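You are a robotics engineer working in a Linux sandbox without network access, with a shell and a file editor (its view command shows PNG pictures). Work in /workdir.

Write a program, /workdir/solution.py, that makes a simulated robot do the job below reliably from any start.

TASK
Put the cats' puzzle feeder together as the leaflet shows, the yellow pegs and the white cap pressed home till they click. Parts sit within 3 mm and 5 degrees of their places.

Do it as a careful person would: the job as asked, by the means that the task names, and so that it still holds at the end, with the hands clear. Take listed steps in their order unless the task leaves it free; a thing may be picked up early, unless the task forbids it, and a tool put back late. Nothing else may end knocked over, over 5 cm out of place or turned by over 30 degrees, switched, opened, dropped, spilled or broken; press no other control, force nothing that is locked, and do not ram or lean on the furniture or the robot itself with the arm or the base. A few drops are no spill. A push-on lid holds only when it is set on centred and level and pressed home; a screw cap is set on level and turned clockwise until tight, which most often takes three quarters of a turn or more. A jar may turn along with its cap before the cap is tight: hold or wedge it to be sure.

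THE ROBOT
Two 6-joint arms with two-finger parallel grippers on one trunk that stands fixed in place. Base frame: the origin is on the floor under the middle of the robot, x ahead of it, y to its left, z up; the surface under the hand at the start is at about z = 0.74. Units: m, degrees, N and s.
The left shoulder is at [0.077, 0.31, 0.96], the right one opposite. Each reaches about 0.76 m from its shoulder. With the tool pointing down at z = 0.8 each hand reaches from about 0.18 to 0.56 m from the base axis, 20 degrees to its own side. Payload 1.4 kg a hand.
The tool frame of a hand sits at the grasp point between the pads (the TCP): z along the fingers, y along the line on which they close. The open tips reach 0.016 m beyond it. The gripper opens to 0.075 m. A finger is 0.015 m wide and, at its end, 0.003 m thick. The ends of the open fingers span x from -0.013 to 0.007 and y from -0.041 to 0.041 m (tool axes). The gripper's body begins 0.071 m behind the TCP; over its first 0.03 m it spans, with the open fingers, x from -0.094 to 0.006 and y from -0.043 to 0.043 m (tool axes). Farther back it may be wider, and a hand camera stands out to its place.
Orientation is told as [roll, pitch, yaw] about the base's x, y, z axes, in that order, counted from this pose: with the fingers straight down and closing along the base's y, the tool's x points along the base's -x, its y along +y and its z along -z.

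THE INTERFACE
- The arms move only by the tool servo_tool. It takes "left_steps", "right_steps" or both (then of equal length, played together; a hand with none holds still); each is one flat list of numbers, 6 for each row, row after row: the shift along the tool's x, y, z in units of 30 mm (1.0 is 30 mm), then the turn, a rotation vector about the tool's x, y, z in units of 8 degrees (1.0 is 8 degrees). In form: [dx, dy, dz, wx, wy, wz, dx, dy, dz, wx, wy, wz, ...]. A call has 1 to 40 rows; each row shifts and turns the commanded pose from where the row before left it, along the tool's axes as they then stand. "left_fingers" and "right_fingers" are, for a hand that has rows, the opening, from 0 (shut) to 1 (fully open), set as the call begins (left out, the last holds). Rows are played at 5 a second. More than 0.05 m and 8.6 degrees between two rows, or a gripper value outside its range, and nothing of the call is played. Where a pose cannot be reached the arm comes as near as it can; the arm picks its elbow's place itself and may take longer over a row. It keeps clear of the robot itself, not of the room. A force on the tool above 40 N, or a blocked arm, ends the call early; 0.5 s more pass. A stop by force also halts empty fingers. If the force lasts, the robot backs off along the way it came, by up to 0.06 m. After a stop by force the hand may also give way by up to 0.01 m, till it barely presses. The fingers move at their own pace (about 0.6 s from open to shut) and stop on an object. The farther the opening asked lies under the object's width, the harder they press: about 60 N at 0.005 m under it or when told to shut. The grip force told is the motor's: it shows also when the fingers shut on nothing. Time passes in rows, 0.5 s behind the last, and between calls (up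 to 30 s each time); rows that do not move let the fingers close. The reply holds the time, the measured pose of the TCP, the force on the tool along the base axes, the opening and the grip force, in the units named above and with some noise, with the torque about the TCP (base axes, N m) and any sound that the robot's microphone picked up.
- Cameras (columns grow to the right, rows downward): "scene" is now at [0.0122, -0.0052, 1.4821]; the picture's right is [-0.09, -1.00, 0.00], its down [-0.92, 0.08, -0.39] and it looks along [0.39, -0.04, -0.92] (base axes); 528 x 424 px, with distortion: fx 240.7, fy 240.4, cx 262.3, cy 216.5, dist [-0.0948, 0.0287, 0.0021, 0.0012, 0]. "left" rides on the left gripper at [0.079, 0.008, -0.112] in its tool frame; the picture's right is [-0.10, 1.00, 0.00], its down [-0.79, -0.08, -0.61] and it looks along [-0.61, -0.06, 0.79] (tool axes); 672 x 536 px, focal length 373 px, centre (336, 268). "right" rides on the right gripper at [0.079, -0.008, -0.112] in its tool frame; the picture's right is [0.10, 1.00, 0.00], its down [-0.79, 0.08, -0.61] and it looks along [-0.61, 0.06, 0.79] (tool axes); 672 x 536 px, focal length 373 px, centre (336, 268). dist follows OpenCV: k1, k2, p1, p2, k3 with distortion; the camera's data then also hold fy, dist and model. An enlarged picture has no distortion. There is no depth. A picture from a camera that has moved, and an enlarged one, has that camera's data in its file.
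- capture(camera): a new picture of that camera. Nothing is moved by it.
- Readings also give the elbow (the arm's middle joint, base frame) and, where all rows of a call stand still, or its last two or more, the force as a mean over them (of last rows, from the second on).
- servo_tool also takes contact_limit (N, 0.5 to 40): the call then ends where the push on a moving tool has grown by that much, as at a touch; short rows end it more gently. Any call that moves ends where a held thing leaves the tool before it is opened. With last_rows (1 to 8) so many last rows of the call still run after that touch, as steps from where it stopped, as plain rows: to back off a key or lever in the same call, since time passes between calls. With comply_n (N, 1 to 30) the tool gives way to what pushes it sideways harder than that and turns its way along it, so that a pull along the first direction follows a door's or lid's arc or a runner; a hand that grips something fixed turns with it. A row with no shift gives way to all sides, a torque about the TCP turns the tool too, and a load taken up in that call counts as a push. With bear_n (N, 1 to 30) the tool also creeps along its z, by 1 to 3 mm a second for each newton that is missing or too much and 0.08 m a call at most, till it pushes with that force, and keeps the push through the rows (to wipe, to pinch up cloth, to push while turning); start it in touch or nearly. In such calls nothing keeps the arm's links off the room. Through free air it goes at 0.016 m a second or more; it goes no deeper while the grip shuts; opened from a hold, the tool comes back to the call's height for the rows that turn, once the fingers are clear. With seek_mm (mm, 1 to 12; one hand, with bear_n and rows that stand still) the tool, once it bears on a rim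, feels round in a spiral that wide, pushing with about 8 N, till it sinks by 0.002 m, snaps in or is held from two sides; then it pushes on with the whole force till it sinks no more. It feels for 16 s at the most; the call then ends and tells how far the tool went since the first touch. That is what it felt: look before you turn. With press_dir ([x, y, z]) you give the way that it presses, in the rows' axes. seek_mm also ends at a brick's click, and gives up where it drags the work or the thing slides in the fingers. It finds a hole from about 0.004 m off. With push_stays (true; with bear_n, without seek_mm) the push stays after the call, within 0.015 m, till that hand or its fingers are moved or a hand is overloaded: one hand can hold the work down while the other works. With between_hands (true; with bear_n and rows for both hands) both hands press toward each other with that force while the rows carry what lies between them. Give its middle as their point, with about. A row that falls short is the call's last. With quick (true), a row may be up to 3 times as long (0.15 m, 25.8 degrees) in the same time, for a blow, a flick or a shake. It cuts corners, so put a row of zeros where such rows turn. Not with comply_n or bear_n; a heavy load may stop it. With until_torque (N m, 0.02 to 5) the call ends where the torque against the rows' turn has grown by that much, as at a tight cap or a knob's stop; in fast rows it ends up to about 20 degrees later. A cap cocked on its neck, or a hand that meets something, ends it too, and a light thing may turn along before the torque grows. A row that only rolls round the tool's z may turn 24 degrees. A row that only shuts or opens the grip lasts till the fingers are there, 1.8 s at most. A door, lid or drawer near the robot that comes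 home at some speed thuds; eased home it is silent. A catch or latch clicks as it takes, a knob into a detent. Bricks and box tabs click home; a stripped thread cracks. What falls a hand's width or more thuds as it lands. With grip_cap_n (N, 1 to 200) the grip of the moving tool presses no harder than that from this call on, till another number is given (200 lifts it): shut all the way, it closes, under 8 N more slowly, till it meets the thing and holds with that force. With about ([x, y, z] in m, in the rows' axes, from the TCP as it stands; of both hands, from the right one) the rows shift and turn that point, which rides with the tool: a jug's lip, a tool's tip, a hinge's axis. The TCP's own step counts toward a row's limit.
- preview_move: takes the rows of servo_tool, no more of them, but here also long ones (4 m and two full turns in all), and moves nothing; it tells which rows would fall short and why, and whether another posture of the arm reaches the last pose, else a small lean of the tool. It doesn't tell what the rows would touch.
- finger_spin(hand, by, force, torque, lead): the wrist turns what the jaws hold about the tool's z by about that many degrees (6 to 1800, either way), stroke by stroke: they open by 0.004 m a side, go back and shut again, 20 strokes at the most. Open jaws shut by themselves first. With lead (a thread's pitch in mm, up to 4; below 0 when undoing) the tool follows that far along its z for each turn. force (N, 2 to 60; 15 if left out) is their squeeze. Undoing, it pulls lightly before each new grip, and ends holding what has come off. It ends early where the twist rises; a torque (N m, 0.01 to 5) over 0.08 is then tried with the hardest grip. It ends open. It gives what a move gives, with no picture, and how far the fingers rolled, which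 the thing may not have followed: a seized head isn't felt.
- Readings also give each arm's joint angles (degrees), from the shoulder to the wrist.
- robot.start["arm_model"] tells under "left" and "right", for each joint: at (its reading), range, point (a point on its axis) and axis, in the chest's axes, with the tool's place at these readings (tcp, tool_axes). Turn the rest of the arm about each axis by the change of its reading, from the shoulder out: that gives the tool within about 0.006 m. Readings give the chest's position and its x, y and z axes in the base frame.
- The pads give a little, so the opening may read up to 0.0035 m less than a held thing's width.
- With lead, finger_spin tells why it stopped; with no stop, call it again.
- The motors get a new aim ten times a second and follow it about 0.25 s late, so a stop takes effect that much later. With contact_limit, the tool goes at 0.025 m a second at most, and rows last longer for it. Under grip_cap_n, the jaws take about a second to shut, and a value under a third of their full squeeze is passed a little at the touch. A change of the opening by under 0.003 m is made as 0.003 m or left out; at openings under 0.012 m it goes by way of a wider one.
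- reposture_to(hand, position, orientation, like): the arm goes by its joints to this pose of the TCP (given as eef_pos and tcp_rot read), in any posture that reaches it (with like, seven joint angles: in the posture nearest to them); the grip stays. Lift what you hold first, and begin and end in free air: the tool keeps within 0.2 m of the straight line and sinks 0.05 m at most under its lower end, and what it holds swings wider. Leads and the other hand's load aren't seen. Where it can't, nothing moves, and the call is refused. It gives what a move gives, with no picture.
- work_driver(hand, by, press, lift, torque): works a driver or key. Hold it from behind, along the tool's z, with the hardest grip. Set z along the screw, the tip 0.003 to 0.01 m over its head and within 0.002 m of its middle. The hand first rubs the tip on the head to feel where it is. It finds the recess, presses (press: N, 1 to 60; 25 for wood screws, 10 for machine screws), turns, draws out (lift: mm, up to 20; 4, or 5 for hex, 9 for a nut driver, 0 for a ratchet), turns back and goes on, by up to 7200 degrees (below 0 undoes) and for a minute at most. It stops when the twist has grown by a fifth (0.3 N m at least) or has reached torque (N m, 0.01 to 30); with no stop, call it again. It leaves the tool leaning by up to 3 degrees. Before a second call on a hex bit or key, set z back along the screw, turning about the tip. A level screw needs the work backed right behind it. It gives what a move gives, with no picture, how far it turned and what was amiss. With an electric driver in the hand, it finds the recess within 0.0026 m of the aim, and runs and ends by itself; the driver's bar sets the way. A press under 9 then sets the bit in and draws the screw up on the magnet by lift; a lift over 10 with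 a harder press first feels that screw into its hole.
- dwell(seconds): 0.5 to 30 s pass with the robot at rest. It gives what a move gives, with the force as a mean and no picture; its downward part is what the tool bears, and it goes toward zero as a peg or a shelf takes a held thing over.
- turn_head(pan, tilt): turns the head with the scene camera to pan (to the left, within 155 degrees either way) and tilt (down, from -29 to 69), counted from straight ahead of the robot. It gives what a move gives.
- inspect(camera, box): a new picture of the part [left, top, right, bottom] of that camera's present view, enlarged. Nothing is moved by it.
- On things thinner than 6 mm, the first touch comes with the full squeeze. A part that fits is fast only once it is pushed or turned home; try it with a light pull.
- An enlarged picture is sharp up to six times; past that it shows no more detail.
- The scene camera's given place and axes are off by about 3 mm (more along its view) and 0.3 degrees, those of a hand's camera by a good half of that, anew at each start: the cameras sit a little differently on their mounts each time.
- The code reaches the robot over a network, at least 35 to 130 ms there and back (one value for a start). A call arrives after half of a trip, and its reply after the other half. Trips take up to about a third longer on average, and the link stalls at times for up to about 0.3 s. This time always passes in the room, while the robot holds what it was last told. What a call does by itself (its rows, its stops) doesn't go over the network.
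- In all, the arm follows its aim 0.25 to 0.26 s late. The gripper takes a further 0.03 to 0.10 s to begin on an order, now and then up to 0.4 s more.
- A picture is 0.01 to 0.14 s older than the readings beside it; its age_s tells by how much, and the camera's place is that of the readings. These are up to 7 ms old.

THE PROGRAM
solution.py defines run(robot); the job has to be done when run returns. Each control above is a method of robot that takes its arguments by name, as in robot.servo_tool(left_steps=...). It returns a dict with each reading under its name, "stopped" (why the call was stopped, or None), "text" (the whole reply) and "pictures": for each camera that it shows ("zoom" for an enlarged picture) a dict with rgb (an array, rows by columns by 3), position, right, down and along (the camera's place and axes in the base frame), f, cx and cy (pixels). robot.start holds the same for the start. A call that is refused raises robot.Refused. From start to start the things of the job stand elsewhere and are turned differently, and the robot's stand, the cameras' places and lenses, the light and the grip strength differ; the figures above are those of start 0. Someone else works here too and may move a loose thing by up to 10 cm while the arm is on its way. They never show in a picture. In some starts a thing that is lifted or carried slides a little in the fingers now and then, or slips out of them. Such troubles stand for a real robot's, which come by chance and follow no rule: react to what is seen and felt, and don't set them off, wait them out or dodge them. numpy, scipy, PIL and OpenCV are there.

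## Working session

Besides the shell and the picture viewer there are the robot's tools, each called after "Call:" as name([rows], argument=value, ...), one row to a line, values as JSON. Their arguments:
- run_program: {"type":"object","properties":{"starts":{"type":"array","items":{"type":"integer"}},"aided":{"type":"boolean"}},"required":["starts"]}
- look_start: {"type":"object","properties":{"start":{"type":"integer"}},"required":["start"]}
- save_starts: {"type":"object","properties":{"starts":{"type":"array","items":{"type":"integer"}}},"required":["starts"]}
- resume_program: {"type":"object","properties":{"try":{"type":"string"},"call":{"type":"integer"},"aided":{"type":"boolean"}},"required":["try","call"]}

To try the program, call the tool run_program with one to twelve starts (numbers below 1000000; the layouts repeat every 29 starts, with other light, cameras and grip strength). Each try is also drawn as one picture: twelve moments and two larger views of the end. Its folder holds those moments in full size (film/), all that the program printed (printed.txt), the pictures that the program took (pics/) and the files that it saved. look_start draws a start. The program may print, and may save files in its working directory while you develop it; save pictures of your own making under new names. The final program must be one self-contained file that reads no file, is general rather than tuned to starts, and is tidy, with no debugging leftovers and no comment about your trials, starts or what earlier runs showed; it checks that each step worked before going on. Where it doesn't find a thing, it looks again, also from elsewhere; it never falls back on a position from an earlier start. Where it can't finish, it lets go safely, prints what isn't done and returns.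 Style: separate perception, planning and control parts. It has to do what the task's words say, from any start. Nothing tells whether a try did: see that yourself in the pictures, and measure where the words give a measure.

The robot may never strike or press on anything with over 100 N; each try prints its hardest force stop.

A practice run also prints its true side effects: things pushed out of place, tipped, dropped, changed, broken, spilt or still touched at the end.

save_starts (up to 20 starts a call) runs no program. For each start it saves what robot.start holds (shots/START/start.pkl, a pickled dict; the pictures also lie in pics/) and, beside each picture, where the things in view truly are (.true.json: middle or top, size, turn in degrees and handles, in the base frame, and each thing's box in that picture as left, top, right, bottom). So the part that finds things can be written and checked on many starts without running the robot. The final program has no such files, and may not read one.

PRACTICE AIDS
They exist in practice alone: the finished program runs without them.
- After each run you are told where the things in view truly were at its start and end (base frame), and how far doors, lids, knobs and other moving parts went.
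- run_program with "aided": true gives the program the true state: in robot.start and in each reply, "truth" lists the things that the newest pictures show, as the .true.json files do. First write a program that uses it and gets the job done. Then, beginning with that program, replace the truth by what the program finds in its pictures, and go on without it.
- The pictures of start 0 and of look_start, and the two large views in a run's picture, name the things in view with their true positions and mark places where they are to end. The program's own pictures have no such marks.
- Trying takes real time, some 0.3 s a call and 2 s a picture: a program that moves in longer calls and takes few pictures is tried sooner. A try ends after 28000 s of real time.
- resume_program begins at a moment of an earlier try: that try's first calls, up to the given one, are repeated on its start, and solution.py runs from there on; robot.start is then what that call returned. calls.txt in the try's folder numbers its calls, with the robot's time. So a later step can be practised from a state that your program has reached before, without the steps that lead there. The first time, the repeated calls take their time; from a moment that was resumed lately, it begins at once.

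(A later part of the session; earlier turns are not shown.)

```bash
cd /workdir; cat src/e_finding.py
```

```text
# ======================================================================================================================
# Perception: finding the board, the trays and the parts
# ======================================================================================================================

WORK_LOW, WORK_HIGH = np.array([0.16, -0.72]), np.array([0.86, 0.72])  # the part of the table that is searched
SHELVES = 0.78  # nothing beyond this x is within reach
CELL = 0.004  # the grain of the plan view


def plan_points(cells):
    return WORK_LOW + np.asarray(cells)[..., ::-1] * CELL


def plan_cells(points):
    return (np.asarray(points)[..., 1::-1] - WORK_LOW[::-1]) / CELL


def plan_view(view, z):
    """The picture redrawn from straight above for things at the level z; rows run along x, columns along y."""
    x, y = np.meshgrid(*(np.arange(low, high, CELL) for low, high in zip(WORK_LOW, WORK_HIGH)), indexing="ij")
    pixels = view.project(np.stack([x, y, np.full_like(x, z)], -1))
    return view.colours(pixels) * view.inside(pixels)[..., None]


def largest_patch(mask):
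    """The corners of the convex hull round the largest patch of a plan view's mask, on the table."""
    count, labels, stats, _ = cv2.connectedComponentsWithStats(
        cv2.morphologyEx(np.uint8(mask), cv2.MORPH_OPEN, np.ones((3, 3))))
    if count < 2:
        return np.zeros((0, 3)), 0
    patch = 1 + np.argmax(stats[1:, cv2.CC_STAT_AREA])
    corners = plan_points(cv2.convexHull(cv2.findNonZero(np.uint8(labels == patch)))[:, 0])
    return np.c_[corners, np.full(len(corners), TABLE)], stats[patch, cv2.CC_STAT_AREA] * CELL ** 2


def find_table(view):
    hue, saturation, value = hsv(plan_view(view, TABLE))
    return largest_patch((np.abs(hue - 43) < 7) & (np.abs(saturation - 0.25) < 0.12) & (value > 0.3))[0]


def find_walls(view):
    """The shelves at the back and the upright leaflet, as convex pieces."""
    _, saturation, value = hsv(plan_view(view, TABLE))
    paper = np.uint8((saturation < 0.17) & (value > 0.5))
    paper[:int((0.62 - WORK_LOW[0]) / CELL)] = 0
    foot, area = largest_patch(cv2.morphologyEx(paper, cv2.MORPH_CLOSE, np.ones((3, 3))))
    shelves = box_corners((SHELVES, -1, TABLE), (1.2, 1, TABLE + 0.13))
    return [shelves, np.vstack([foot, foot + 0.3 * Z])] if area > 0.003 else [shelves]


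def find_rectangle(evidence, half):
    """The level pose on the table at which a rectangle of that half size best covers the evidence, and its score."""
    size = int(np.linalg.norm(half) / CELL) + 5
    x, y = np.meshgrid(*[np.arange(-size, size + 1) * CELL] * 2, indexing="ij")
    best = (-np.inf, None)
    for yaw in range(0, 180, 3):
        c, s = np.cos(np.radians(yaw)), np.sin(np.radians(yaw))
        beyond = np.maximum(np.abs(c * x + s * y) - half[0], np.abs(c * y - s * x) - half[1])
        kernel = np.float32(ramp(beyond, CELL / 2, -CELL / 2) * 2 - (beyond < 3 * CELL))
        fit = cv2.filter2D(np.float32(evidence), -1, kernel / (4 * half[0] * half[1] / CELL ** 2),
                           borderType=cv2.BORDER_CONSTANT)
        _, cover, _, cell = cv2.minMaxLoc(fit)
        if cover > best[0]:
            best = (cover, pose(rot(Z, yaw), (*plan_points(cell), TABLE)))
    return best[1], best[0]


def rectangle_rim(view, frame, half, z, spacing=0.006):
    """Points on a level rectangle of a frame, with the outward normals in the picture."""
    points, outward = [], []
    for axis, sign in itertools.product((0, 1), (1, -1)):
        along = np.arange(-half[1 - axis] + spacing, half[1 - axis] - spacing / 2, spacing)
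        side = np.full((len(along), 3), z)
        side[:, axis], side[:, 1 - axis] = sign * half[axis], along
        points.append(side)
        outward.append(np.tile(sign * frame[:3, axis], (len(along), 1)))
    points, outward = apply(frame, np.vstack(points)), np.vstack(outward)
    return points, curve_normals(view, points, np.cross(frame[:3, 2], outward), outward)


def is_free(middle, seated):
    """Whether no part sits at that place of the board."""
    return all(np.linalg.norm(seat.position[:2] - middle) > 0.025 for seat in seated)


def board_circles(view, board, seated, spacing=2.5):
    """Points on the rims of the board's empty holes, with the outward normals in the picture."""
    openings = ([(middle, WELL_RADIUS) for middle in WELLS] + [(middle, PEG_HOLE_RADIUS) for middle in PEG_HOLES]
                + [(middle, TUNNEL_HOLE_RADIUS) for middle in TUNNEL_HOLES])
    circles = [circle(view, board, (*middle, BOARD_TOP), radius, spacing)
               for middle, radius in openings if is_free(middle, seated)]
    return np.vstack([np.zeros((0, 3))] + [c[0] for c in circles]), np.vstack([np.zeros((0, 2))] + [c[1] for c in circles])


def board_edges(view, board, seated, reach, hidden):
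    """The board's holes and rim and the outlines of the parts seated on it, measured in a picture."""
    found, hidden = [], hidden.copy()
    parts = sorted((seat.within(board) for seat in seated), key=lambda p: np.linalg.norm(p.position - view.eye))
    for part in parts:
        if view.local(part.position)[2] > 0.05 and view.inside(view.project(part.position), -40):
            if part.kind not in (SPINNER, CAP):  # the spinner may have turned
                found += [replace(e, trust=0.15) for e in part_edges(view, part, reach, hidden)]
            hidden |= view.cover(part.pieces(), 3)
    if not any(part.kind is SPINNER for part in parts):
        hidden |= view.cover([apply(board, AXLE_PIECE)], 3)
    middle = view.on_level(view.centre, TABLE)
    nearest = apply(board, np.clip(apply(inverse(board), middle), (*-BOARD_HALF, 0), (*BOARD_HALF, 0)))
    reach = reach * view.f / max(np.linalg.norm(nearest - view.eye), 0.15)
    rim = find_edges(view, *rectangle_rim(view, board, BOARD_HALF, BOARD_TOP), reach, hidden, board_rim_strength)
    holes = find_edges(view, *board_circles(view, board, seated), reach, hidden, hollow_strength)
    return found + [holes, replace(rim, trust=0.5)]


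def fit_board(view, guess, seated, hidden, spread, reaches=(0.008, 0.005, 0.003, 0.002, 0.0015)):
    """Fits the board near a guess. Returns its pose and the share of the edges that were found."""
    board, _, edges = refine(guess, lambda b, reach: board_edges(view, b, seated, reach, hidden), spread, reaches)
    found, looked = agreement(edges, 0.001)
    return board, found / (looked + 20)


def find_board(view, seated, hidden):
    """The board's pose, or None."""
    hue, saturation, value = hsv(plan_view(view, TABLE + BOARD_TOP))
    wood = hue_near(hue, 39, 7) * ramp(saturation, 0.38, 0.48) * ramp(value, 0.15, 0.25)
    wood = np.maximum(wood, 0.6 * ramp(saturation, 0.38, 0.48))  # or parts on it
    guess, cover = find_rectangle(wood, BOARD_HALF)
    spread = spread_of((0.01, 0.01, 1e-5), (1e-3, 1e-3, 5))
    board, share = max((fit_board(view, guess @ pose(rot(Z, yaw)), seated, hidden, spread) for yaw in (0, 180)),
                       key=lambda fit: fit[1])
    return board if cover > 0.3 and share > 0.5 else None


def level_camera(view, board):
    """The correction of a camera's pose (in its own frame) that puts the empty board level and on the table."""
    seen, _ = fit_board(view, board, [], view.cover([]), spread_of(0.004, (0.35, 0.35, 2)), (0.003, 0.002, 0.0015))
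    levelled = pose(turn_onto(seen[:3, 2], Z) @ seen[:3, :3], (*seen[:2, 3], TABLE))
    return inverse(view.camera) @ levelled @ inverse(seen) @ view.camera


def find_trays(view):
    """The convex pieces of the trays."""
    hue, saturation, value = hsv(plan_view(view, TABLE + 0.006))
    dark = (value < 0.45) & (value > 0.08) & ((saturation < 0.14) | ((np.abs(hue - 205) < 50) & (saturation < 0.4)))
    evidence = np.float32(dark) + cv2.morphologyEx(np.float32(dark), cv2.MORPH_CLOSE, np.ones((19, 19))) * ~dark * 0.7
    evidence[:int((0.25 - WORK_LOW[0]) / CELL)] = 0
    hue, saturation, _ = hsv(plan_view(view, TABLE + 0.02))
    rack = hue_near(hue, 30, 6) * ramp(saturation, 0.38, 0.46) * ramp(saturation, 0.72, 0.64)
    probes = np.array([(x, 0.051, 0) for x in np.linspace(-0.1, 0.1, 15)]
                      + [(0.08, y, 0) for y in np.linspace(-0.065, -0.005, 6)])
    pieces = []
    for _ in range(2):
        frame, cover = find_rectangle(evidence, (0.125, 0.0825))
        if cover < 0.45:
            break
        rim = cv2.convexHull(np.int32(plan_cells(apply(frame, block((-135, -95, 0), (135, 95, 0))))))
        cv2.fillConvexPoly(evidence, rim, 0)
        turned = [frame @ pose(rot(Z, yaw)) for yaw in (0, 180)]
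        wood = [map_coordinates(rack, plan_cells(apply(f, probes)).T[::-1], order=1).mean() for f in turned]
        model = SPINNER_TRAY if max(wood) > 0.25 else CUP_TRAY
        frame = fit_tray(view, turned[int(np.argmax(wood))], model)
        pieces += [apply(frame, piece) for piece in model]
    return pieces


def fit_tray(view, guess, model):
    def measure(frame, reach):
        points, normals = silhouette(view, [apply(frame, model[0])], 6)
        return [find_edges(view, points, normals, reach * view.scale(frame[:3, 3]), view.cover([]), hollow_strength)]
    return refine(guess, measure, spread_of((0.01, 0.01, 1e-5), (1e-3, 1e-3, 5)), (0.01, 0.006, 0.003, 0.002))[0]


def match(view, kind, poses, evidence, reach):
    """Slides each pose across the picture to where the part best covers the evidence (1 for, -1 against, 0 hidden).

    Returns (gain, pose) pairs, best first; the gain is in pixels.
    """
    middle = np.mean([p[:3, 3] for p in poses], 0)
    scale = view.scale(middle)
    shrink = min(1.0, 28 / (kind.radius * scale))
    spread = max(np.linalg.norm(p[:3, 3] - middle) for p in poses)
    half, slide = int((kind.radius + spread) * 1.35 * scale * shrink) + 3, int(reach * scale * shrink) + 1
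    centre = view.project(middle)
    size = 2 * (half + slide) + 1
    to_patch = np.c_[np.eye(2) * shrink, half + slide - centre * shrink]
    patch = cv2.warpAffine(np.float32(evidence), to_patch, (size, size), flags=cv2.INTER_LINEAR)
    results = []
    for candidate in poses:
        shape = np.zeros((2 * half + 1, 2 * half + 1), np.uint8)
        for piece in kind.pieces:
            corners = (view.project(apply(candidate, piece)) - centre) * shrink + half
            cv2.fillConvexPoly(shape, cv2.convexHull(np.int32(corners * 16)), 1, shift=4)
        margin = cv2.dilate(shape, np.ones((5, 5), np.uint8)) - shape
        fit = (cv2.matchTemplate(patch, np.float32(shape), cv2.TM_CCORR)
               - 0.5 * cv2.matchTemplate(np.maximum(patch, 0), np.float32(margin), cv2.TM_CCORR))
        _, gain, _, cell = cv2.minMaxLoc(fit)
        offset = view.camera[:3, :2] @ ((np.array(cell) - slide) / shrink / scale)
        results.append((gain / shrink ** 2, shifted(candidate, offset)))
    return sorted(results, key=lambda r: -r[0])


def varied(kind, ranked):
    """The best matches that differ from each other; a cap's outline tells too little to leave any out."""
    chosen, apart = [], 40 if kind is CAP else 16
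    for gain, candidate in ranked:
        if kind is not CAP and (len(chosen) == 6 or gain < ranked[0][0] - 0.25 * abs(ranked[0][0])):
            break
        if all(turn_apart(kind, candidate, c) > apart or gap(candidate, c)[0] > 0.01 for c in chosen):
            chosen.append(candidate)
    return chosen


def colour_evidence(kind, like, hidden):
    return (2 * like - 1 if kind is not CAP else 1.3 * like - 0.3) * ~hidden


def coverage(view, part, like, hidden):
    """The share of a part's unhidden pixels that have its colour."""
    mask = view.cover(part.pieces()) & ~hidden
    return float(like[mask].mean()) if mask.any() else 0.0


def cap_shading(view, cap):
    """How well the light and shade on a cap fit its pose: what faces up is bright, and its bore is dark."""
    side, spokes = lathe(*[(9, z) for z in range(-7, 7, 3)], count=16), np.tile(ring(1, 0, 16), (5, 1))
    faces = lathe((1, 9), (4, 9), (6, 9), (6.7, -9), (1, -9), (2.5, -9), count=16)
    points = apply(cap, np.vstack([side, faces]))
    normals = np.vstack([spokes, np.outer(np.sign(faces[:, 2]), Z)]) @ cap[:3, :3].T
    expected = (0.7 + 0.3 * normals[:, 2]) * np.where(np.arange(len(points)) < len(points) - 32, 1, 0.45)
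    facing = np.maximum(np.sum(normals * unit(view.eye - points), 1) - 0.1, 0)
    (a, shared), (_, b) = np.cov(expected, view.colours(view.project(points))[:, 2], aweights=facing)
    return shared / np.sqrt((a + 0.001) * (b + 0.001))


def shading(view, part, hidden):
    """How well the light and shade on a part fit its pose; this tells it from a mirror image with the same outline."""
    pixels = np.argwhere(cv2.erode(np.uint8(view.cover(part.pieces()) & ~hidden), np.ones((5, 5))))[:, ::-1]
    if len(pixels) < 20:
        return 0.0
    pixels = pixels[::len(pixels) // 400 + 1]
    eye, rays = apply(inverse(part.pose), view.eye), view.rays(pixels) @ part.pose[:3, :3]
    nearest, upward = np.full(len(rays), np.inf), np.zeros(len(rays))
    for faces in part.kind.faces:
        slopes = rays @ faces[:, :3].T
        ranges = -(faces[:, :3] @ eye + faces[:, 3]) / slopes
        entries = np.where(slopes < 0, ranges, -np.inf)
        hit = entries.max(1) < np.minimum(np.where(slopes > 0, ranges, np.inf).min(1), nearest)
        nearest[hit], upward[hit] = entries[hit].max(1), faces[entries[hit].argmax(1), :3] @ part.pose[2, :3]
    (a, shared), (_, b) = np.cov(0.4 * upward, np.log(view.rgb[pixels[:, 1], pixels[:, 0]].max(1) + 0.02))
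    return shared / np.sqrt((a + 0.002) * (b + 0.002))


def rating(view, part, edges, like, hidden, tolerance):
    """How well a part explains the picture, from about 0 to 1."""
    found, looked = agreement(edges, tolerance)
    colour = coverage(view, part, like, hidden)
    if part.kind is CAP:
        colour = min(colour / 0.5, 1) * cap_shading(view, part.pose)
    if part.kind in (LID, TUNNEL):
        colour *= 0.85 + 0.5 * shading(view, part, hidden)
    return 0.6 * found / (looked + 4) + 0.4 * colour


def height_of(points, supports):
    """The height of the table, or of the box on it, under each point."""
    heights = np.full(len(points), TABLE)
    for box in supports:
        sides = np.array([box[4] - box[0], box[2] - box[0]])[:, :2]
        within = np.linalg.norm(sides, axis=1) / 2 - np.abs((points - box.mean(0))[:, :2] @ unit(sides).T)
        heights = np.where(within.min(1) > 0.0025, np.maximum(heights, box[:, 2].max()), heights)
    return heights


def rest(view, part, like, supports):
    """Slides a part along the line of sight till what is seen of it stands on something."""
    points, sight = part.skin(), unit(part.position - view.eye)
    borne = view.lookup(like > 0.3, view.project(points)) | (part.kind is CAP)
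    if part.kind in (PEG, TUNNEL) and part.tilt < 15:
        borne &= part.kind.skin[:, 2] > -0.0172  # its pins may stand in holes

    def sunk(step):
        moved = points + step * sight
        return np.mean(moved[:, 2] < np.where(borne, height_of(moved, supports), TABLE) - 0.001) > 0.01
    return shifted(part.pose, (next(filter(sunk, np.arange(-0.05, 0.04, 0.0005)), 0.0) - 0.0015) * sight)


def fit_loose(view, kind, guess, like, hidden, supports):
    """Fits a part that lies about."""
    def measure(candidate, reach):
        return part_edges(view, Part(kind, candidate), reach, hidden)
    sight = unit(guess[:3, 3] - view.eye)
    spread = spread_of(0.005, 8)
    spread[:3, :3] -= np.outer(sight, sight) * (0.005 ** 2 - 0.001 ** 2)
    current = refine(guess, measure, spread, (0.004, 0.003, 0.002) if kind is not CAP else (0.002, 0.002))[0]
    current, _, edges = refine(rest(view, Part(kind, current), like, supports), measure, spread, (0.002, 0.0015, 0.001))
    return Part(kind, current, rating(view, Part(kind, current), edges, like, hidden, 0.0012))


def stands_out(view, colours):
    """How much each pixel is paler or brighter than its surroundings, from 0 to 1: glare on the table isn't."""
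    size = 2 * int(0.03 * view.scale(view.on_level(view.centre, TABLE))) + 1
    _, saturation, value = colours
    usual = [cv2.medianBlur(np.uint8(np.clip(c, 0, 1) * 255), min(size, 151)) / 255 for c in (saturation, value)]
    return np.maximum(ramp(usual[0] - saturation, 0.03, 0.07), ramp(value - usual[1], 0.12, 0.2))


def find_parts(view, kinds, ignored, supports):
    """The loose parts of these kinds that a picture shows outside the ignored pixels."""
    colours = hsv(view.rgb)
    likes = {kind: likeness(kind, colours) * ~ignored for kind in KINDS}
    patches = {kind: cv2.erode(np.uint8(likes[kind] > 0.6), np.ones((3, 3))) > 0 for kind in KINDS if kind is not CAP}
    parts = []
    for kind in kinds:
        others = ignored | np.any([patch for other, patch in patches.items() if other is not kind], 0)
        if kind is CAP:  # gleams on the other parts are white, too
            others |= view.cover([piece for part in parts for piece in part.pieces()], 2)
            likes[kind] *= stands_out(view, colours)
        parts += find_kind(view, kind, likes[kind] * ~others, others, supports)
    return parts


def find_kind(view, kind, like, others, supports):
    """Explains the patches of a kind's colour by parts, the largest patch first."""
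    parts, unexplained = [], cv2.morphologyEx(np.uint8(like > 0.5), cv2.MORPH_OPEN, np.ones((3, 3)))
    for _ in range(12):
        count, labels, stats, middles = cv2.connectedComponentsWithStats(unexplained)
        if count < 2:
            break
        patch = 1 + np.argmax(stats[1:, cv2.CC_STAT_AREA])
        spot = view.on_level(middles[patch], TABLE + 0.015)
        if stats[patch, cv2.CC_STAT_AREA] < (0.5 if kind is CAP else 0.25) * kind.area * view.scale(spot) ** 2:
            break
        reach = np.clip(stats[patch, 2:4].max() / view.scale(spot) / 2 - 0.3 * kind.radius, 0.012, 0.08)
        near, window = view.crop(spot, 1.4 * kind.radius + reach + 0.01)
        ranked = match(near, kind, [pose(turned, spot) for turned in likely_turns(kind)],
                       colour_evidence(kind, like[window], others[window]), reach)
        part = max((fit_loose(near, kind, guess, like[window], others[window], supports) for guess in varied(kind, ranked)),
                   key=lambda p: p.score - 0.0004 * p.tilt * (kind is not PEG))
        covered = near.cover(part.pieces(), 2)
        if VERBOSE: print('  cand', kind.name, (part.position * 1000).round(), round(part.tilt), round(part.score, 2), round(unexplained[window][covered].sum() / kind.area / view.scale(spot) ** 2, 2))  #dbg
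        if part.score > 0.5 and unexplained[window][covered].sum() > 0.3 * kind.area * view.scale(spot) ** 2:
            parts.append(part)
            like[window][covered] = unexplained[window][covered] = 0
            others[window] |= near.cover(part.pieces())
        else:
            unexplained[labels == patch] = 0
    return parts


@dataclass
class Scene:
    """What stands where."""
    board: np.ndarray
    seated: list  # of SEATS
    loose: list
    trays: list
    walls: list
    table: np.ndarray

    def supports(self):
        return self.trays + [apply(self.board, BOARD_PIECE)]

    def feeder(self):
        """The convex pieces of what stands on the board."""
        return [apply(self.board, AXLE_PIECE)] + [p for seat in self.seated for p in seat.within(self.board).pieces()]

    def irrelevant(self, view):
        """The pixels in which no loose part is looked for."""
        ground = view.ground(TABLE + 0.02)
        beyond = (ground[..., 0] > SHELVES + 0.01) | (np.abs(ground[..., 1]) > WORK_HIGH[1])
        for side in ConvexHull(self.table[:, :2]).equations:
            beyond |= ground[..., :2] @ side[:2] + side[2] > 0.02
        return beyond | view.cover(self.feeder() + self.walls[1:], 0.002 * view.f / (view.eye[2] - TABLE))

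    def due(self):
        """The empty seats of the leaflet's first unfinished step."""
        empty = [seat for seat in SEATS if seat not in self.seated]
        return [seat for seat in empty if seat.kind is empty[0].kind]

    def parts(self, kind):
        return [part for part in self.loose if part.kind is kind]

    def standing_in(self, seat):
        """The loose part that stands in a seat without having been pressed home, or None."""
        place = seat.within(self.board)
        return next((part for part in self.parts(seat.kind) if np.linalg.norm(part.position - place.position) < 0.011
                     and turn_apart(part.kind, part.pose, place.pose) < 12), None)


def still_seated(view, board, seated):
    """Those of the seated parts that the picture doesn't show to be gone."""
    colours, present, nearer = hsv(view.rgb), [], view.cover([])
    for seat in sorted(seated, key=lambda s: np.linalg.norm(s.within(board).position - view.eye)):
        part = seat.within(board)
        shown = view.cover(part.pieces()) & ~nearer
        capped = any(np.allclose(other.position[:2], seat.position[:2]) for other in present)
        if capped or seat.kind.clicks or likeness(seat.kind, colours[:, shown]).sum() >= 0.35 * shown.sum():
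            present.append(seat)
            nearer |= shown
    return [seat for seat in seated if seat in present]


def find_in_seats(view, scene):
    """The parts that stand in the seats that are due."""
    parts = []
    for seat in scene.due():
        place = seat.within(scene.board)
        if not view.inside(view.project(place.position), 30):
            continue
        near, _ = view.crop(place.position, seat.kind.radius + 0.02)
        others = [other.within(scene.board) for other in scene.seated if other.kind is not SPINNER]
        hidden = near.cover([piece for other in others for piece in other.pieces()
                             if near.local(other.position)[2] < near.local(place.position)[2]])
        seen, _, edges = refine(place.pose, lambda p, reach: part_edges(near, replace(place, pose=p), reach, hidden),
                                spread_of((0.0012, 0.0012, 0.004), 2), (0.004, 0.003, 0.002, 0.0015))
        part = replace(place, pose=seen)
        part.score = rating(near, part, edges, likeness(seat.kind, hsv(near.rgb)), hidden, 0.0012)
        if VERBOSE: print('  in seat', seat.kind.name, round(part.score, 2))  #dbg
        if part.score > 0.62:
            parts.append(part)
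    return parts


def find_loose(view, scene, kinds, hidden):
    """The parts of these kinds that a picture shows and that aren't seated yet, the clearest first."""
    found = find_in_seats(view, scene)
    ignored = hidden | scene.irrelevant(view) | view.cover([piece for part in found for piece in part.pieces()], 4)
    found = sorted(found + find_parts(view, kinds, ignored, scene.supports()), key=lambda part: -part.score)
    wanted = Counter(seat.kind for seat in SEATS if seat not in scene.seated)
    return [part for kind in kinds for part in [p for p in found if p.kind is kind][:wanted[kind]]]


def survey(view, seated):
    """The scene in an overview of the table, or None if the board isn't found."""
    board = find_board(view, seated, view.cover([]))
    if board is None:
        return None
    scene = Scene(board, still_seated(view, board, seated), [], find_trays(view), find_walls(view), find_table(view))
    scene.loose = find_loose(view, scene, KINDS, view.cover([]))
    return scene
```

```bash
cd /workdir; cat src/f_hands.py; sed -n 305,330p src/g_planning.py; cat dev/dbg.py dev/lk.py
```

```text
# ======================================================================================================================
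# Perception: what the hands' cameras tell
# ======================================================================================================================

def about(origin, other):
    """The matrix that turns a twist about one origin into the same motion as a twist about another."""
    return np.block([[np.eye(3), np.cross(other - origin, np.eye(3))], [np.zeros((3, 3)), np.eye(3)]])


class ArmModel:
    """Learns by how much a tool's true pose differs from what the motors tell (a Kalman filter).

    The unknowns are offsets of the joints, the tool and the arm's base, the joints' sag and play under the links'
    weight, and a remainder that holds only near the place where it was measured.
    """
    LASTING = np.r_[[0.04] * 6, [0.003] * 3, [0.02] * 3, [0.004] * 3, [0.02] * 3, 0.003, 0.003, 0.01, 0.01, [0.01] * 3]
    LOCAL = np.r_[[0.0015] * 3, [0.005] * 3]
    LOCAL_REACH = 0.15
    MASSES = np.array([1.4, 1.0, 0.45, 0.4, 0.6])

    def __init__(self, side):
        self.side = side
        self.state = np.zeros(len(self.LASTING) + 6)
        self.covariance = np.diag(np.r_[self.LASTING, self.LOCAL] ** 2)
        self.measured_at = np.eye(4)

    def design(self, read):
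        """The tool's twist for each unknown."""
        points, axes, _ = arm_frames(solve_arm(read, self.side)[0], self.side)
        joints = np.swapaxes(np.concatenate([np.cross(axes, read[..., None, :3, 3] - points), axes], -1), -1, -2)
        middles = np.stack([points[..., 1:3, :].mean(-2), points[..., 2:4, :].mean(-2), points[..., 3, :],
                            points[..., 4, :], apply(read, (-0.04, 0, -0.11))], -2)
        moments = np.triu(np.tile(self.MASSES, (5, 1))) @ middles - np.cumsum(self.MASSES[::-1])[::-1, None] * points[..., 1:, :]
        torques = np.sum(np.cross(moments, -9.8 * Z) * axes[..., 1:, :], -1)[..., None, :]
        tool, plain = np.zeros(joints.shape), np.broadcast_to(np.eye(6), joints.shape)
        tool[..., :3, :3] = tool[..., 3:, 3:] = read[..., :3, :3]
        return np.concatenate([joints, tool, plain, joints[..., 1:5] * torques[..., :4],
                               joints[..., 3:] * np.tanh(torques[..., 2:] / 0.05), plain], -1)

    def fading(self, read):
        """The share of each unknown that holds at a pose: the remainder fades with the way from where it was measured."""
        distance, angle = gap(read, self.measured_at)
        kept = np.exp(-((distance + 0.002 * angle) / self.LOCAL_REACH) ** 2 / 2)
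        return np.where(np.arange(len(self.state)) < len(self.LASTING), 1.0, kept[..., None])

    def belief(self, read):
        """The state and its covariance at a pose."""
        fading = self.fading(read)
        fresh = np.diag(np.r_[0 * self.LASTING, (1.08 - fading[-1] ** 2) * self.LOCAL ** 2])
        return fading * self.state, self.covariance * np.outer(fading, fading) + fresh

    def true(self, read):
        return nudged(read, (self.design(read) @ (self.fading(read) * self.state)[..., None])[..., 0])

    def read(self, true, rounds=3):
        """What the motors tell when the tool is at that pose."""
        read = true
        for _ in range(rounds):
            read = nudged(read, twist_between(self.true(read), true))
        return read

    def spread(self, read, origin):
        """The covariance of the tool's twist about an origin."""
        design = about(read[:3, 3], origin) @ self.design(read)
        return design @ self.belief(read)[1] @ design.T

    def learn(self, read, expected, seen, spread, remaining):
        """Takes in that the hand's camera saw a thing elsewhere than expected.

        spread and remaining are the covariances of that difference before and after the fit.
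        """
        state, covariance = self.belief(read)
        design, believed = self.design(read), self.true(read)
        implied = expected @ inverse(seen) @ believed
        change = about(read[:3, 3], expected[:3, 3])
        gain = covariance @ (change @ design).T @ np.linalg.inv(spread)
        self.state = state + gain @ change @ (twist_between(read, implied) - design @ state)
        self.covariance = covariance - gain @ (spread - remaining) @ gain.T
        self.measured_at = read


def find_fingers(view, width):
    """How far off their place a picture, given in the tool's frame, shows the fingertips; or None."""
    pieces = finger_pieces(1, width / 2, FINGER[1:4]) + finger_pieces(-1, width / 2, FINGER[1:4])

    def measure(hand, reach):
        points, normals = silhouette(view, [apply(hand, piece) for piece in pieces], 1.5)
        tips = points[:, 2] > hand[2, 3] - 0.029
        return [find_edges(view, points[tips], normals[tips], reach * view.scale(np.zeros(3)), view.cover([]),
                           hollow_strength)]
    hand, _, edges = refine(np.eye(4), measure, spread_of(0.002, 0.01), (0.007, 0.005, 0.003, 0.002, 0.001))
    found, looked = agreement(edges, 0.0004)
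    return hand[:3, 3] if found > 0.6 * looked else None


def hand_mask(view, tool, width):
    return view.cover([apply(tool, piece) for piece in hand_pieces(width)], 0.0007 * view.scale(tool[:3, 3]) + 1)


def slide_board(view, board, seated, hidden, reach):
    """Turns the board about the camera, by so many pixels at most, to where its edges best meet the picture's."""
    brightness = np.log(cv2.GaussianBlur(view.rgb.sum(2), (0, 0), 2) + 0.05)
    yellowness = np.log(cv2.GaussianBlur((view.rgb[..., 0] + 0.02) / (view.rgb[..., 2] + 0.02), (0, 0), 2))
    slopes = [[np.pad(g * ~hidden, 2 * reach) for g in np.gradient(image)] for image in (brightness, -yellowness)]
    shifts = np.arange(-reach, reach + 1, 2)

    def swung(rotvec):
        return view.camera @ pose(turn(rotvec)) @ inverse(view.camera)
    best = (-np.inf, board)
    for roll, nearer in itertools.product(np.radians(np.arange(-4, 5) * reach / 32), np.array([-1, 0, 1]) * reach / 8000):
        guess = shifted(swung(roll * Z) @ board, nearer * view.camera[:3, 2])
        total = -0.0002 * np.float32(np.add.outer(shifts ** 2, shifts ** 2)) * (64 / reach) ** 2
        outlines = board_circles(view, guess, seated, 8), rectangle_rim(view, guess, BOARD_HALF, BOARD_TOP, 0.008)
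        for (points, normals), (down, right) in zip(outlines, slopes):
            pixels = view.project(points)
            seen = view.inside(pixels, 1 - reach) & (view.local(points)[:, 2] > 0.03)
            for (x, y), (nx, ny) in zip(pixels[seen].astype(int) + reach, np.float32(normals[seen])):
                window = np.s_[y:y + 2 * reach + 1:2, x:x + 2 * reach + 1:2]
                total += np.clip(right[window] * nx + down[window] * ny, -0.05, 0.05)
        _, score, _, (x, y) = cv2.minMaxLoc(total)
        if score > best[0]:
            best = (score, swung(np.array([-shifts[y], shifts[x], 0]) / view.f) @ guess)
    return best[1]


def spot_board(view, board, seated, hidden, spread):
    """Fits the board in a hand's picture. Returns its pose, the covariance and the share of edges found."""
    def fit(start):
        seen, remaining, edges = refine(start, lambda b, reach: board_edges(view, b, seated, reach, hidden), spread,
                                        (0.005, 0.003, 0.002, 0.0012, 0.0008), board)
        found, looked = agreement(edges)
        return seen, remaining, found / (looked + 10)
    fits = [fit(board)]
    if fits[0][2] < 0.75:
        unsure = np.sqrt(np.trace(spread[3:, 3:])) > 0.03
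        fits.append(fit(slide_board(view, board, seated, hidden, 80 if unsure else 40)))
    return max(fits, key=lambda f: f[2])


def polish(view, part, hidden, spread, reaches, expected=None):
    """Fits a part near its pose; its score is the share of edges found."""
    seen, _, edges = refine(part.pose, lambda p, reach: part_edges(view, replace(part, pose=p), reach, hidden),
                            spread, reaches, expected)
    found, looked = agreement(edges)
    return replace(part, pose=seen, score=found / (looked + 4))


def look_alikes(part):
    """The other orientations that a part may have when it seems to lie so."""
    if part.kind is PEG and part.tilt > 45:
        return [rot(Z, 180) @ part.pose[:3, :3]]
    if part.kind is CAP:
        return resting_turns(CAP)[:2] + resting_turns(CAP)[2::3]
    return [np.eye(3)] if part.kind is LID and part.tilt > 8 else []


def spot_part(view, part, hidden, spread, loose):
    """Looks for a part round about where it is expected; a loose one may also lie otherwise."""
    kind = part.kind
    near, window = view.crop(part.position, 1.5 * kind.radius + 0.03)
    like, hidden = likeness(kind, hsv(near.rgb)), hidden[window]
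    if kind is CAP:
        like *= stands_out(near, hsv(near.rgb))

    def matches(turns):
        guesses = [pose(turned, part.position) for turned in turns]
        return match(near, kind, guesses, colour_evidence(kind, like, hidden), 0.022) if guesses else []

    def fit(start, bonus=0.0):
        reaches = (0.006, 0.004, 0.003, 0.002, 0.001)[2 * (kind is CAP):]
        seen = polish(near, replace(part, pose=start), hidden, spread, reaches, pose(start[:3, :3], part.position))
        return replace(seen, score=bonus + rating(near, seen, part_edges(near, seen, 0.001, hidden), like, hidden, 7e-4))
    fits = [fit(part.pose, 0.04), fit(matches([part.pose[:3, :3]])[0][1], 0.04)]
    if loose:
        fits += [fit(start) for _, start in matches(look_alikes(part))]
        if max(p.score for p in fits) < 0.72 and kind is not CAP:
            fits += [fit(start, -0.04) for start in varied(kind, matches(likely_turns(kind)))]
    return max(fits, key=lambda p: p.score)


def spot_held(view, tool, held, hidden, slack):
    """Fits a part in the fingers, which may have slid or swung about the line on which they close.

    held and the result are given in the tool's frame; slack scales how far it may have moved.
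    """
    frame = np.kron(np.eye(2), tool[:3, :3])
    spread = frame @ spread_of((0.002 * slack, 0.0005, 0.002 * slack), (1, 4 * slack, 1.5)) @ frame.T
    part = held.within(tool)
    seen = polish(view, part, hidden, spread, (0.004, 0.003, 0.002, 0.001, 0.0006)[2 * (slack < 1):])
    if seen.score < 0.7:
        swung = [turned_about(part.pose, apply(tool, 0.008 * Z), rot(tool[:3, 1], a)) for a in range(-40, 41, 10)]
        evidence = colour_evidence(held.kind, likeness(held.kind, hsv(view.rgb)), hidden)
        for _, start in match(view, held.kind, swung, evidence, 0.015)[:4]:
            slid = shifted(start, -tool[:3, 1] * ((start - part.pose)[:3, 3] @ tool[:3, 1]))
            other = polish(view, replace(part, pose=slid), hidden, spread, (0.004, 0.003, 0.002, 0.001, 0.0006))
            if other.score > seen.score + 0.1:
                seen = other
    return seen.within(inverse(tool))


        part = replace(self.part, pose=levelled(self.part))
        grips, tools = GRIPS[self.kind], part.pose @ GRIPS[self.kind].tool
        keep = (np.abs(tools[:, 2, 1]) < 0.42) & (tools[:, 2, 2] < -0.45)
        grips, tools = grips[keep], tools[keep]
        bites = tools[:, :3, 3] + grips.bite[:, None] * tools[:, :3, 2]
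        tools = turned_about(tools, bites, rot(Z, skew))
        upper = part.skin()[part.skin()[:, 2] > part.position[2]]
        keep = posture_merit(self.models[side], tools) > NO_WAY / 2
        grips, tools = grips[keep], tools[keep]
        merits = grips.merit - 3 * tools[:, 2, 1] ** 2 - abs(skew) / 25 - 6 * np.mean(self.relief.above(upper) < -0.004)
        gaps = np.array([self.finger_gap(tools, grips.width, sign) for sign in (1, -1)])
        spare = gaps.sum(0)
        merits -= (1.4 * np.sum(ramp(gaps, 0.011, -0.005) ** 2, 0) + ramp(spare, 0.012, 0.004)) * (1 + abs(skew) / 20)
        places = gaps - np.minimum(spare / 3, 0.0035)
        places = np.minimum(places, np.maximum(0.007, 0.009 - places[::-1]))
        openings, scoops = grips.width + places.sum(0), np.minimum(places[0], 0) - np.minimum(places[1], 0)
        merits[(spare < 0.004) | (gaps.min(0) < -0.0055) | (openings > OPEN)] = NO_WAY
        centred = shifted(tools, (places[0] - places[1])[:, None] / 2 * tools[:, :3, 1])
        merits += posture_merit(self.models[side], centred, load=0.15)
        best = {}
        for k in np.argsort(-merits)[:np.sum(merits > NO_WAY / 2)]:
            if grips.family[k] in best and best[grips.family[k]].merit >= merits[k]:
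                continue
            merit = merits[k] + room_merit(self.relief.body_room(centred[k], openings[k]), 0.015)
            way = inverse(part.pose) @ shifted(tools[k], np.outer([0, 0.008, 0.016, 0.03], way_in(tools[k])))
            if (merit > best.get(grips.family[k], Move()).merit + 1e-6 and merit > NO_WAY / 2

# ---- development only: logging wrappers
_F=open('log.txt','w'); _N=[0]; _T0=time.time(); _CALL=[0]; _SIM=[0]
def _fmt(x):
    if isinstance(x,np.ndarray): return '['+' '.join(f'{v*1000:.1f}' for v in x.ravel())+']'
    if isinstance(x,(float,np.floating)): return f'{x:.2f}'
    return str(x)
def log(*a): _F.write(f'{_CALL[0]} '+' '.join(_fmt(x) for x in a)+'\n'); _F.flush()
def _tw(a,b):
    t=twist_between(a,b); return '['+' '.join(f'{v*1000:.1f}' for v in t[:3])+' | '+' '.join(f'{v*57.3:.1f}' for v in t[3:])+']'
def _save(tag,view,**kw):
    _N[0]+=1; name=f'L{_CALL[0]:04d}_{tag}'
    jpg=cv2.imencode('.jpg',np.uint8(np.clip(view.rgb*170,0,255)),[1,95,cv2.IMWRITE_JPEG_SAMPLING_FACTOR,cv2.IMWRITE_JPEG_SAMPLING_FACTOR_444])[1]
    def pk(v):
        if isinstance(v,Part): return ('part',v.kind.name,v.pose,v.score,v.sunk)
        if isinstance(v,np.ndarray) and v.dtype==bool: return ('mask',cv2.imencode('.png',np.uint8(v))[1])
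        return v
    pickle.dump(dict(jpg=jpg,camera=view.camera,f=view.f,centre=view.centre,**{k:pk(v) for k,v in kw.items()}),open(name+'.pkl','wb'))
def _wrap(name,after):
    f=globals()[name]
    def g(*a,**k):
        r=f(*a,**k); after(r,*a,**k); return r
    globals()[name]=g
def _a(r,view,board,seated,hidden,spread):
    _save('board',view,board=board,seated=[SEATS.index(s) for s in seated],hidden=hidden,spread=spread,seen=r[0]); log('  board',_tw(board,r[0]),'share',r[2])
_wrap('spot_board',_a)
def _a(r,view,part,hidden,spread,loose): _save('part',view,part=part,hidden=hidden,spread=spread,seen=r); log('  part',part.kind.name,r.position-part.position,'turn',turn_apart(part.kind,part.pose,r.pose),'score',r.score)
_wrap('spot_part',_a)
def _a(r,view,tool,held,hidden,slack): _save('held',view,tool=tool,held=held,hidden=hidden,slack=slack,seen=r.within(tool)); log('  held',held.kind.name,_tw(held.pose,r.pose),'score',r.score)
_wrap('spot_held',_a)
def _a(r,view,width): _save('fingers',view,width=width); log('  fingers',r)
_wrap('find_fingers',_a)
def _a(r,view,seated):
    _save('survey',view,seated=[SEATS.index(s) for s in seated],scene=r and (r.board,[(p.kind.name,p.pose) for p in r.loose],r.trays,r.walls,r.table))
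    log('SURVEY',f'real {time.time()-_T0:.0f} cpu {time.process_time():.0f} sim {_SIM[0]:.0f}',*(['none'] if r is None else [r.board[:2,3],heading(r.board[:3,0]),'seated',len(r.seated),'loose',len(r.loose),'trays',len(r.trays)]))
_wrap('survey',_a)
def _desc(side,T):
    q,m=solve_arm(T,side); return f"{side} r{reach_to(side,T[:3,3]):.2f} tilt{angle_between(T[:3,2],-Z):.0f} spin{q[5]:.0f} lean{q[4]:.0f} m{m:.0f}"
def _a(r,*a):
    p=r[1]
    if p: log('PICK',p.part.kind.name,p.part.position,'t',p.part.tilt,'merit',p.merit,_desc(p.side,p.tool),p.grip.family,f'w{p.grip.width*1000:.0f}+{(p.opening-p.grip.width)*1000:.0f} scoop{p.scoop*1000:.0f}')
_wrap('choose_pick',_a)
def _a(r,*a):
    if r: log('DRAG',_desc(r.side,r.tool),r.width*1000,(r.motions[-1]@a[0].board)[:2,3],heading((r.motions[-1]@a[0].board)[:3,0]))
_wrap('plan_drag',_a)
def _method(cls,name,after):
    f=getattr(cls,name)
    def g(*a,**k):
        r=f(*a,**k); after(r,*a,**k); return r
    setattr(cls,name,g)
def _a(r,*a):
    if r: log('ONWARD',type(r).__name__,r.merit,_desc(r.side,r.tool),*([_desc(r.taking.side,r.tool@r.taking.tool)] if isinstance(r,Handover) else [r.tool[:3,3]]))
_method(Planner,'onward',_a)
def _check(s,part,spread,cover=()):
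    global polish
    old=polish
    def g(view,part,hidden,spread,reaches):
        r=old(view,part,hidden,spread,reaches); _save('check',view,part=part,hidden=hidden,spread=spread,seen=r); log('  check',part.kind.name,r.position-part.position,'turn',turn_apart(part.kind,part.pose,r.pose),'score',r.score); return r
    polish=g
    try: return _oldcheck(s,part,spread,cover)
    finally: polish=old
_oldcheck=Arm.check_part; Arm.check_part=_check
_method(Arm,'go',lambda r,s,goal,*a,**k: log('    go',s.side[0],_tw(goal,s.tool),'w',s.width*1000) if len(a) and a[0]<.0081 or gap(goal,s.tool)[0]>.012 else None)
_method(Arm,'let_go',lambda r,s: log('  let go z',s.tool[2,3]*1000-740))
_method(Arm,'grip',lambda r,s,w: log('  grip',s.width*1000))
_method(Arm,'press',lambda r,s,f,n: log('  press',f,n,s.clicked,'z',s.tool[2,3]*1000-740))
_method(Arm,'ease',lambda r,s: log('  eased z',s.tool[2,3]*1000-740))
_method(Arm,'reach',lambda r,s,g,w: log('  reached',s.side[0],_tw(g,s.tool),'along',(s.tool-g)[:3,3]@w*1000))
_method(Planner,'pick_to_press',lambda r,s: log('PICK in place',r.merit,r.side))
class _Robot:
    def __init__(s,r): s.r=r; s.start=r.start; s.Refused=r.Refused
    def __getattr__(s,n):
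        def g(**k):
            r=getattr(s.r,n)(**k); _CALL[0]+=1; _SIM[0]=r.get('time',_SIM[0])
            if n=='servo_tool':
                extra=[l[:160] for l in r['text'].split('\n') if l and not l.startswith(('left_','right_','chest','head','time')) and 'joints allow' not in l and 'as much as was asked' not in l]
                if extra or (r['stopped'] and 'contact_limit' not in k): log('    !',extra,r['stopped'])
            return r
        return g
_method(Setback,'__init__',lambda r,s,*a: log('SETBACK',*a))
_run=run
def run(robot):
    try: _run(_Robot(robot))
    except Exception: traceback.print_exc(file=sys.stdout); log(traceback.format_exc())
    log('END',f'real {time.time()-_T0:.0f} cpu {time.process_time():.0f} sim {_SIM[0]:.0f}')
from lib import *
from vis import *
import glob,sys,os
K={k.name:k for k in KINDS}
def rd(run,n=None):
    f=run if n is None else sorted(glob.glob(f'/workdir/runs/{run}*/L{n:04d}_*.pkl'))[0]
    d=pickle.load(open(f,'rb')); d['tag']=f.split('_')[-1][:-4]; d['file']=f
    d['view']=View(np.float32(cv2.imdecode(d['jpg'],1))/170,d['camera'],d['f'],d['centre'])
    for k,v in list(d.items()):
        if isinstance(v,tuple) and isinstance(v[0],str): d[k]=Part(K[v[1]],*v[2:]) if v[0]=='part' else cv2.imdecode(v[1],0)>0
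    if 'seated' in d: d['seated']=[SEATS[i] for i in d['seated']]
    return d
def files(run,tag='*'): return sorted(glob.glob(f'/workdir/runs/{run}*/L*_{tag}.pkl'))
def dots(v,edges,hidden=None,tol=.0006):
    im=np.uint8(np.clip(v.rgb*255,0,255))
    if hidden is not None: im[hidden^(cv2.erode(np.uint8(hidden),np.ones((3,3)))>0)]=(255,0,255)
    for e in edges:
        if not len(e.points): continue
        t=max(.9,tol*v.scale(e.points.mean(0)))
        for p,d,w in zip(v.project(e.points),e.offsets,e.weights):
            cv2.circle(im,tuple(np.int32(np.rint(p*4))),7,(0,255,0) if w>.5 and abs(d)<t else (255,0,0) if w>.5 else (0,0,255),-1,shift=2)
    return im
def scene_from(d):
    B,parts,trays,walls,table=d['scene']; return Scene(B,d['seated'],[Part(K[n],p) for n,p in parts],trays,walls,table)
def show(d):
    v=d['view']
    if d['tag']=='board': return dots(v,board_edges(v,d['seen'],d['seated'],.0008,d['hidden']),d['hidden'])
    if d['tag']=='survey':
        im=np.uint8(np.clip(v.rgb*255,0,255))
        if d['scene']:
            sc=scene_from(d)
            for pcs in [[p] for p in sc.supports()]+[p.pieces() for p in sc.loose]:
                for p in v.project(silhouette(v,pcs,5)[0]): cv2.circle(im,tuple(np.int32(np.clip(p,-9,9999))),1,(255,0,0),-1)
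        return im[:,200:-200]
    if d['tag']=='fingers': return dots(v,[])
    return dots(v,part_edges(v,d['seen'],.0006,d['hidden']),d['hidden'])
if __name__=='__main__':
    a=[x for x in sys.argv[1:] if '=' not in x]; o=dict(x.split('=') for x in sys.argv[1:] if '=' in x)
    ims=[];lab=[];run=None
    for x in a:
        if '_' in x: run=x+'/../'+x if 0 else x; continue
        ims.append(show(rd(glob.glob(f'/workdir/runs/{run}/L{int(x):04d}_*.pkl')[0]))); lab.append(run[4:].replace('start','')+':'+x)
    montage(ims,int(o.get('c',3)),scale=float(o.get('s',.85)),labels=lab)
```

```bash
cd /workdir; ls runs | tail -20; grep -E "SETBACK|PICK|DRAG|END|ONWARD" runs/020_start9/log.txt | grep -v "as much as" | cut -c1-190 | tail -32; echo; grep -E "SETBACK|PICK|DRAG|END|ONWARD" runs/020_start13/log.txt | grep -v "as much as" | cut -c1-190| tail -32
```

```text
014_start7
015_start7
016_start7
017_start7
018_start3
019_start7
020_start0
020_start1
020_start10
020_start13
020_start14
020_start2
020_start3
020_start4
020_start5
020_start6
020_start8
020_start9
021_start0
022_start0
42 DRAG left r0.48 tilt0 spin-32 lean-0 m10 8.00 [360.7 -8.4] 129.85
61 PICK cup [533.4 405.0 757.7] t 0.30 merit -0.04 left r0.48 tilt20 spin11 lean4 m30 (0, 0, 8, 0, 9, 0, 8, 20, 0) w46+14 scoop0
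70 ONWARD Seating -0.24 left r0.53 tilt20 spin49 lean16 m15 [369.9 -130.1 783.9]
116 PICK cup [436.4 222.5 763.9] t 0.46 merit -0.01 left r0.38 tilt10 spin-3 lean-0 m41 (0, 0, 8, 0, 9, 0, 8, 10, 0) w46+14 scoop0
125 ONWARD Seating -0.56 left r0.44 tilt10 spin3 lean1 m30 [325.5 -51.6 782.5]
156 PICK cup [601.8 229.8 763.8] t 0.76 merit -0.04 left r0.54 tilt20 spin5 lean1 m15 (0, 0, 8, 0, 9, 0, 8, 20, 0) w46+14 scoop0
165 ONWARD Seating -0.13 left r0.35 tilt20 spin-18 lean-6 m50 [280.7 26.1 785.4]
195 PICK lid [510.0 249.3 761.2] t 1.42 merit -0.06 left r0.45 tilt21 spin3 lean1 m37 (0, 0, 7, 0, 9, 0, 9, 20, 0) w15+14 scoop0
204 ONWARD Seating -0.12 left r0.53 tilt21 spin44 lean15 m15 [369.5 -130.0 808.3]
232 PICK lid [597.2 311.2 761.0] t 1.49 merit -0.06 left r0.53 tilt21 spin11 lean4 m20 (0, 0, 7, 0, 9, 0, 9, 20, 0) w15+14 scoop0
241 ONWARD Seating -0.13 left r0.44 tilt21 spin13 lean5 m37 [324.6 -51.1 809.0]
299 PICK lid [441.1 389.9 755.0] t 2.39 merit -0.01 left r0.39 tilt9 spin-5 lean1 m39 (0, 0, 7, 0, 9, 0, 9, 10, 0) w15+14 scoop0
308 ONWARD Seating -0.02 left r0.35 tilt11 spin2 lean0 m45 [280.4 25.1 809.1]
339 PICK tunnel [704.4 -393.4 767.9] t 90.03 merit -0.66 right r0.64 tilt50 spin14 lean16 m19 (0, 14, -3, 9, 0, 0, 8, 140, 0) w53+14 scoop0
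350 ONWARD Handover -4.47 right r0.42 tilt71 spin-2 lean49 m39 left r0.42 tilt65 spin39 lean-63 m25
397 PICK peg [555.6 -393.7 754.0] t 90.91 merit -0.08 right r0.50 tilt19 spin62 lean17 m22 (0, 0, -9, 0, 9, 0, 10, 110, 0) w16+14 scoop0
406 ONWARD Handover -1.09 right r0.42 tilt56 spin50 lean35 m41 left r0.41 tilt69 spin-48 lean-52 m35
449 PICK peg [391.3 -337.0 749.0] t 85.57 merit -0.38 right r0.33 tilt6 spin-76 lean-5 m42 (0, 0, -9, 0, 9, 0, 10, -80, 0) w16+9 scoop0
460 ONWARD Handover -1.15 right r0.43 tilt30 spin-92 lean26 m26 left r0.41 tilt63 spin-24 lean-16 m28
507 PICK peg [667.3 -331.2 750.4] t 99.68 merit -2.23 right r0.60 tilt33 spin60 lean19 m16 (0, 0, -26, 0, 9, 0, 12, 130, 0) w9+8 scoop-7
514 SETBACK the right fingers shut to 0.0000 m instead of 0.0090 m
525 SETBACK no peg can be reached
533 SETBACK no peg can be reached
541 SETBACK no peg can be reached
549 SETBACK no peg can be reached
557 SETBACK no peg can be reached
565 SETBACK no peg can be reached
573 SETBACK no peg can be reached
581 SETBACK no peg can be reached
589 END real 1042 cpu 109 sim 584

239 PICK lid [277.0 345.8 754.6] t 0.20 merit -0.05 left r0.22 tilt10 spin49 lean8 m29 (0, 0, 7, 0, 9, 0, 9, 10, 0) w15+14 scoop0
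248 ONWARD Seating -0.00 left r0.43 tilt11 spin-9 lean-1 m32 [445.7 109.3 808.9]
276 PICK lid [616.2 414.6 761.1] t 1.90 merit -0.07 left r0.56 tilt21 spin-9 lean-2 m10 (0, 0, 7, 0, 9, 0, 9, 20, 0) w15+14 scoop0
285 ONWARD Seating -0.07 left r0.34 tilt20 spin-24 lean-9 m51 [364.0 149.4 809.9]
314 PICK tunnel [621.3 -396.9 764.7] t 22.26 merit -1.05 right r0.56 tilt37 spin-13 lean18 m24 (0, 0, 25, 0, 9, 0, 8, 30, 0) w56+14 scoop0
325 ONWARD Seating -0.53 right r0.44 tilt29 spin107 lean27 m11 [314.2 57.8 812.6]
371 PICK peg [449.5 -356.5 754.8] t 94.04 merit -0.01 right r0.38 tilt16 spin28 lean8 m44 (0, 0, -9, 0, 9, 0, 10, 110, 0) w16+14 scoop0
380 ONWARD Handover -1.07 right r0.37 tilt64 spin25 lean58 m30 left r0.37 tilt62 spin-39 lean-60 m28
440 PICK peg [444.8 -288.5 754.4] t 87.86 merit -0.50 right r0.39 tilt18 spin-56 lean-15 m42 (0, 0, -9, 0, 9, 0, 13, -70, 0) w16+9 scoop0
449 ONWARD Handover -1.49 right r0.43 tilt36 spin-82 lean36 m36 left r0.41 tilt57 spin-17 lean-9 m34
508 PICK peg [588.7 -209.1 753.8] t 89.99 merit -1.21 right r0.54 tilt20 spin-7 lean-2 m16 (0, 0, -9, 0, 9, 0, 13, -70, 0) w16+9 scoop6
519 ONWARD Handover -1.51 right r0.43 tilt30 spin-92 lean26 m26 left r0.41 tilt46 spin77 lean1 m37
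578 PICK peg [672.7 -263.9 748.7] t 93.48 merit -4.12 right r0.62 tilt48 spin-75 lean-42 m9 (0, 0, -9, 0, 9, 0, 13, 140, 0) w16+9 scoop4
582 SETBACK the peg has moved
593 PICK peg [672.7 -263.9 748.7] t 93.25 merit -4.92 right r0.62 tilt48 spin-75 lean-43 m9 (0, 0, -9, 0, 9, 0, 13, 140, 0) w16+9 scoop4
595 PICK peg [656.2 -258.5 750.1] t 82.85 merit -4.99 right r0.60 tilt23 spin-100 lean15 m10 (0, 0, 17, 0, 9, 0, 13, -100, 0) w15+7 scoop8
599 SETBACK the right hand doesn't see the peg where it was
610 PICK peg [672.6 -263.9 748.7] t 93.59 merit -4.92 right r0.62 tilt48 spin-74 lean-42 m10 (0, 0, -3, 0, 9, 0, 13, 140, 0) w16+9 scoop4
614 SETBACK the peg has moved
625 PICK peg [672.7 -263.9 748.7] t 93.53 merit -5.63 right r0.62 tilt48 spin-75 lean-42 m9 (0, 0, -9, 0, 9, 0, 13, 140, 0) w16+9 scoop4
629 SETBACK the peg has moved
641 PICK peg [672.7 -263.9 748.7] t 93.44 merit -6.46 right r0.62 tilt48 spin-75 lean-42 m9 (0, 0, -9, 0, 9, 0, 13, 140, 0) w16+9 scoop4
643 PICK peg [669.1 -259.7 747.6] t 90.93 merit -7.88 right r0.62 tilt51 spin-76 lean-45 m9 (0, 0, 6, 0, 9, 0, 13, 140, 0) w16+6 scoop8
645 SETBACK no peg can be reached
656 PICK peg [672.7 -263.9 748.7] t 93.55 merit -6.47 right r0.62 tilt48 spin-74 lean-42 m10 (0, 0, -3, 0, 9, 0, 13, 140, 0) w16+9 scoop4
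660 SETBACK the peg has moved
671 PICK peg [672.6 -263.9 748.7] t 93.53 merit -6.77 right r0.62 tilt48 spin-73 lean-42 m10 (0, 0, 6, 0, 9, 0, 13, 140, 0) w16+9 scoop5
675 SETBACK the peg has moved
687 PICK peg [672.7 -263.8 748.7] t 93.60 merit -7.64 right r0.62 tilt48 spin-72 lean-41 m10 (0, 0, 17, 0, 9, 0, 13, 140, 0) w15+7 scoop8
694 SETBACK the right fingers shut to 0.0000 m instead of 0.0150 m
705 SETBACK no peg can be reached
713 END real 1316 cpu 130 sim 794
```

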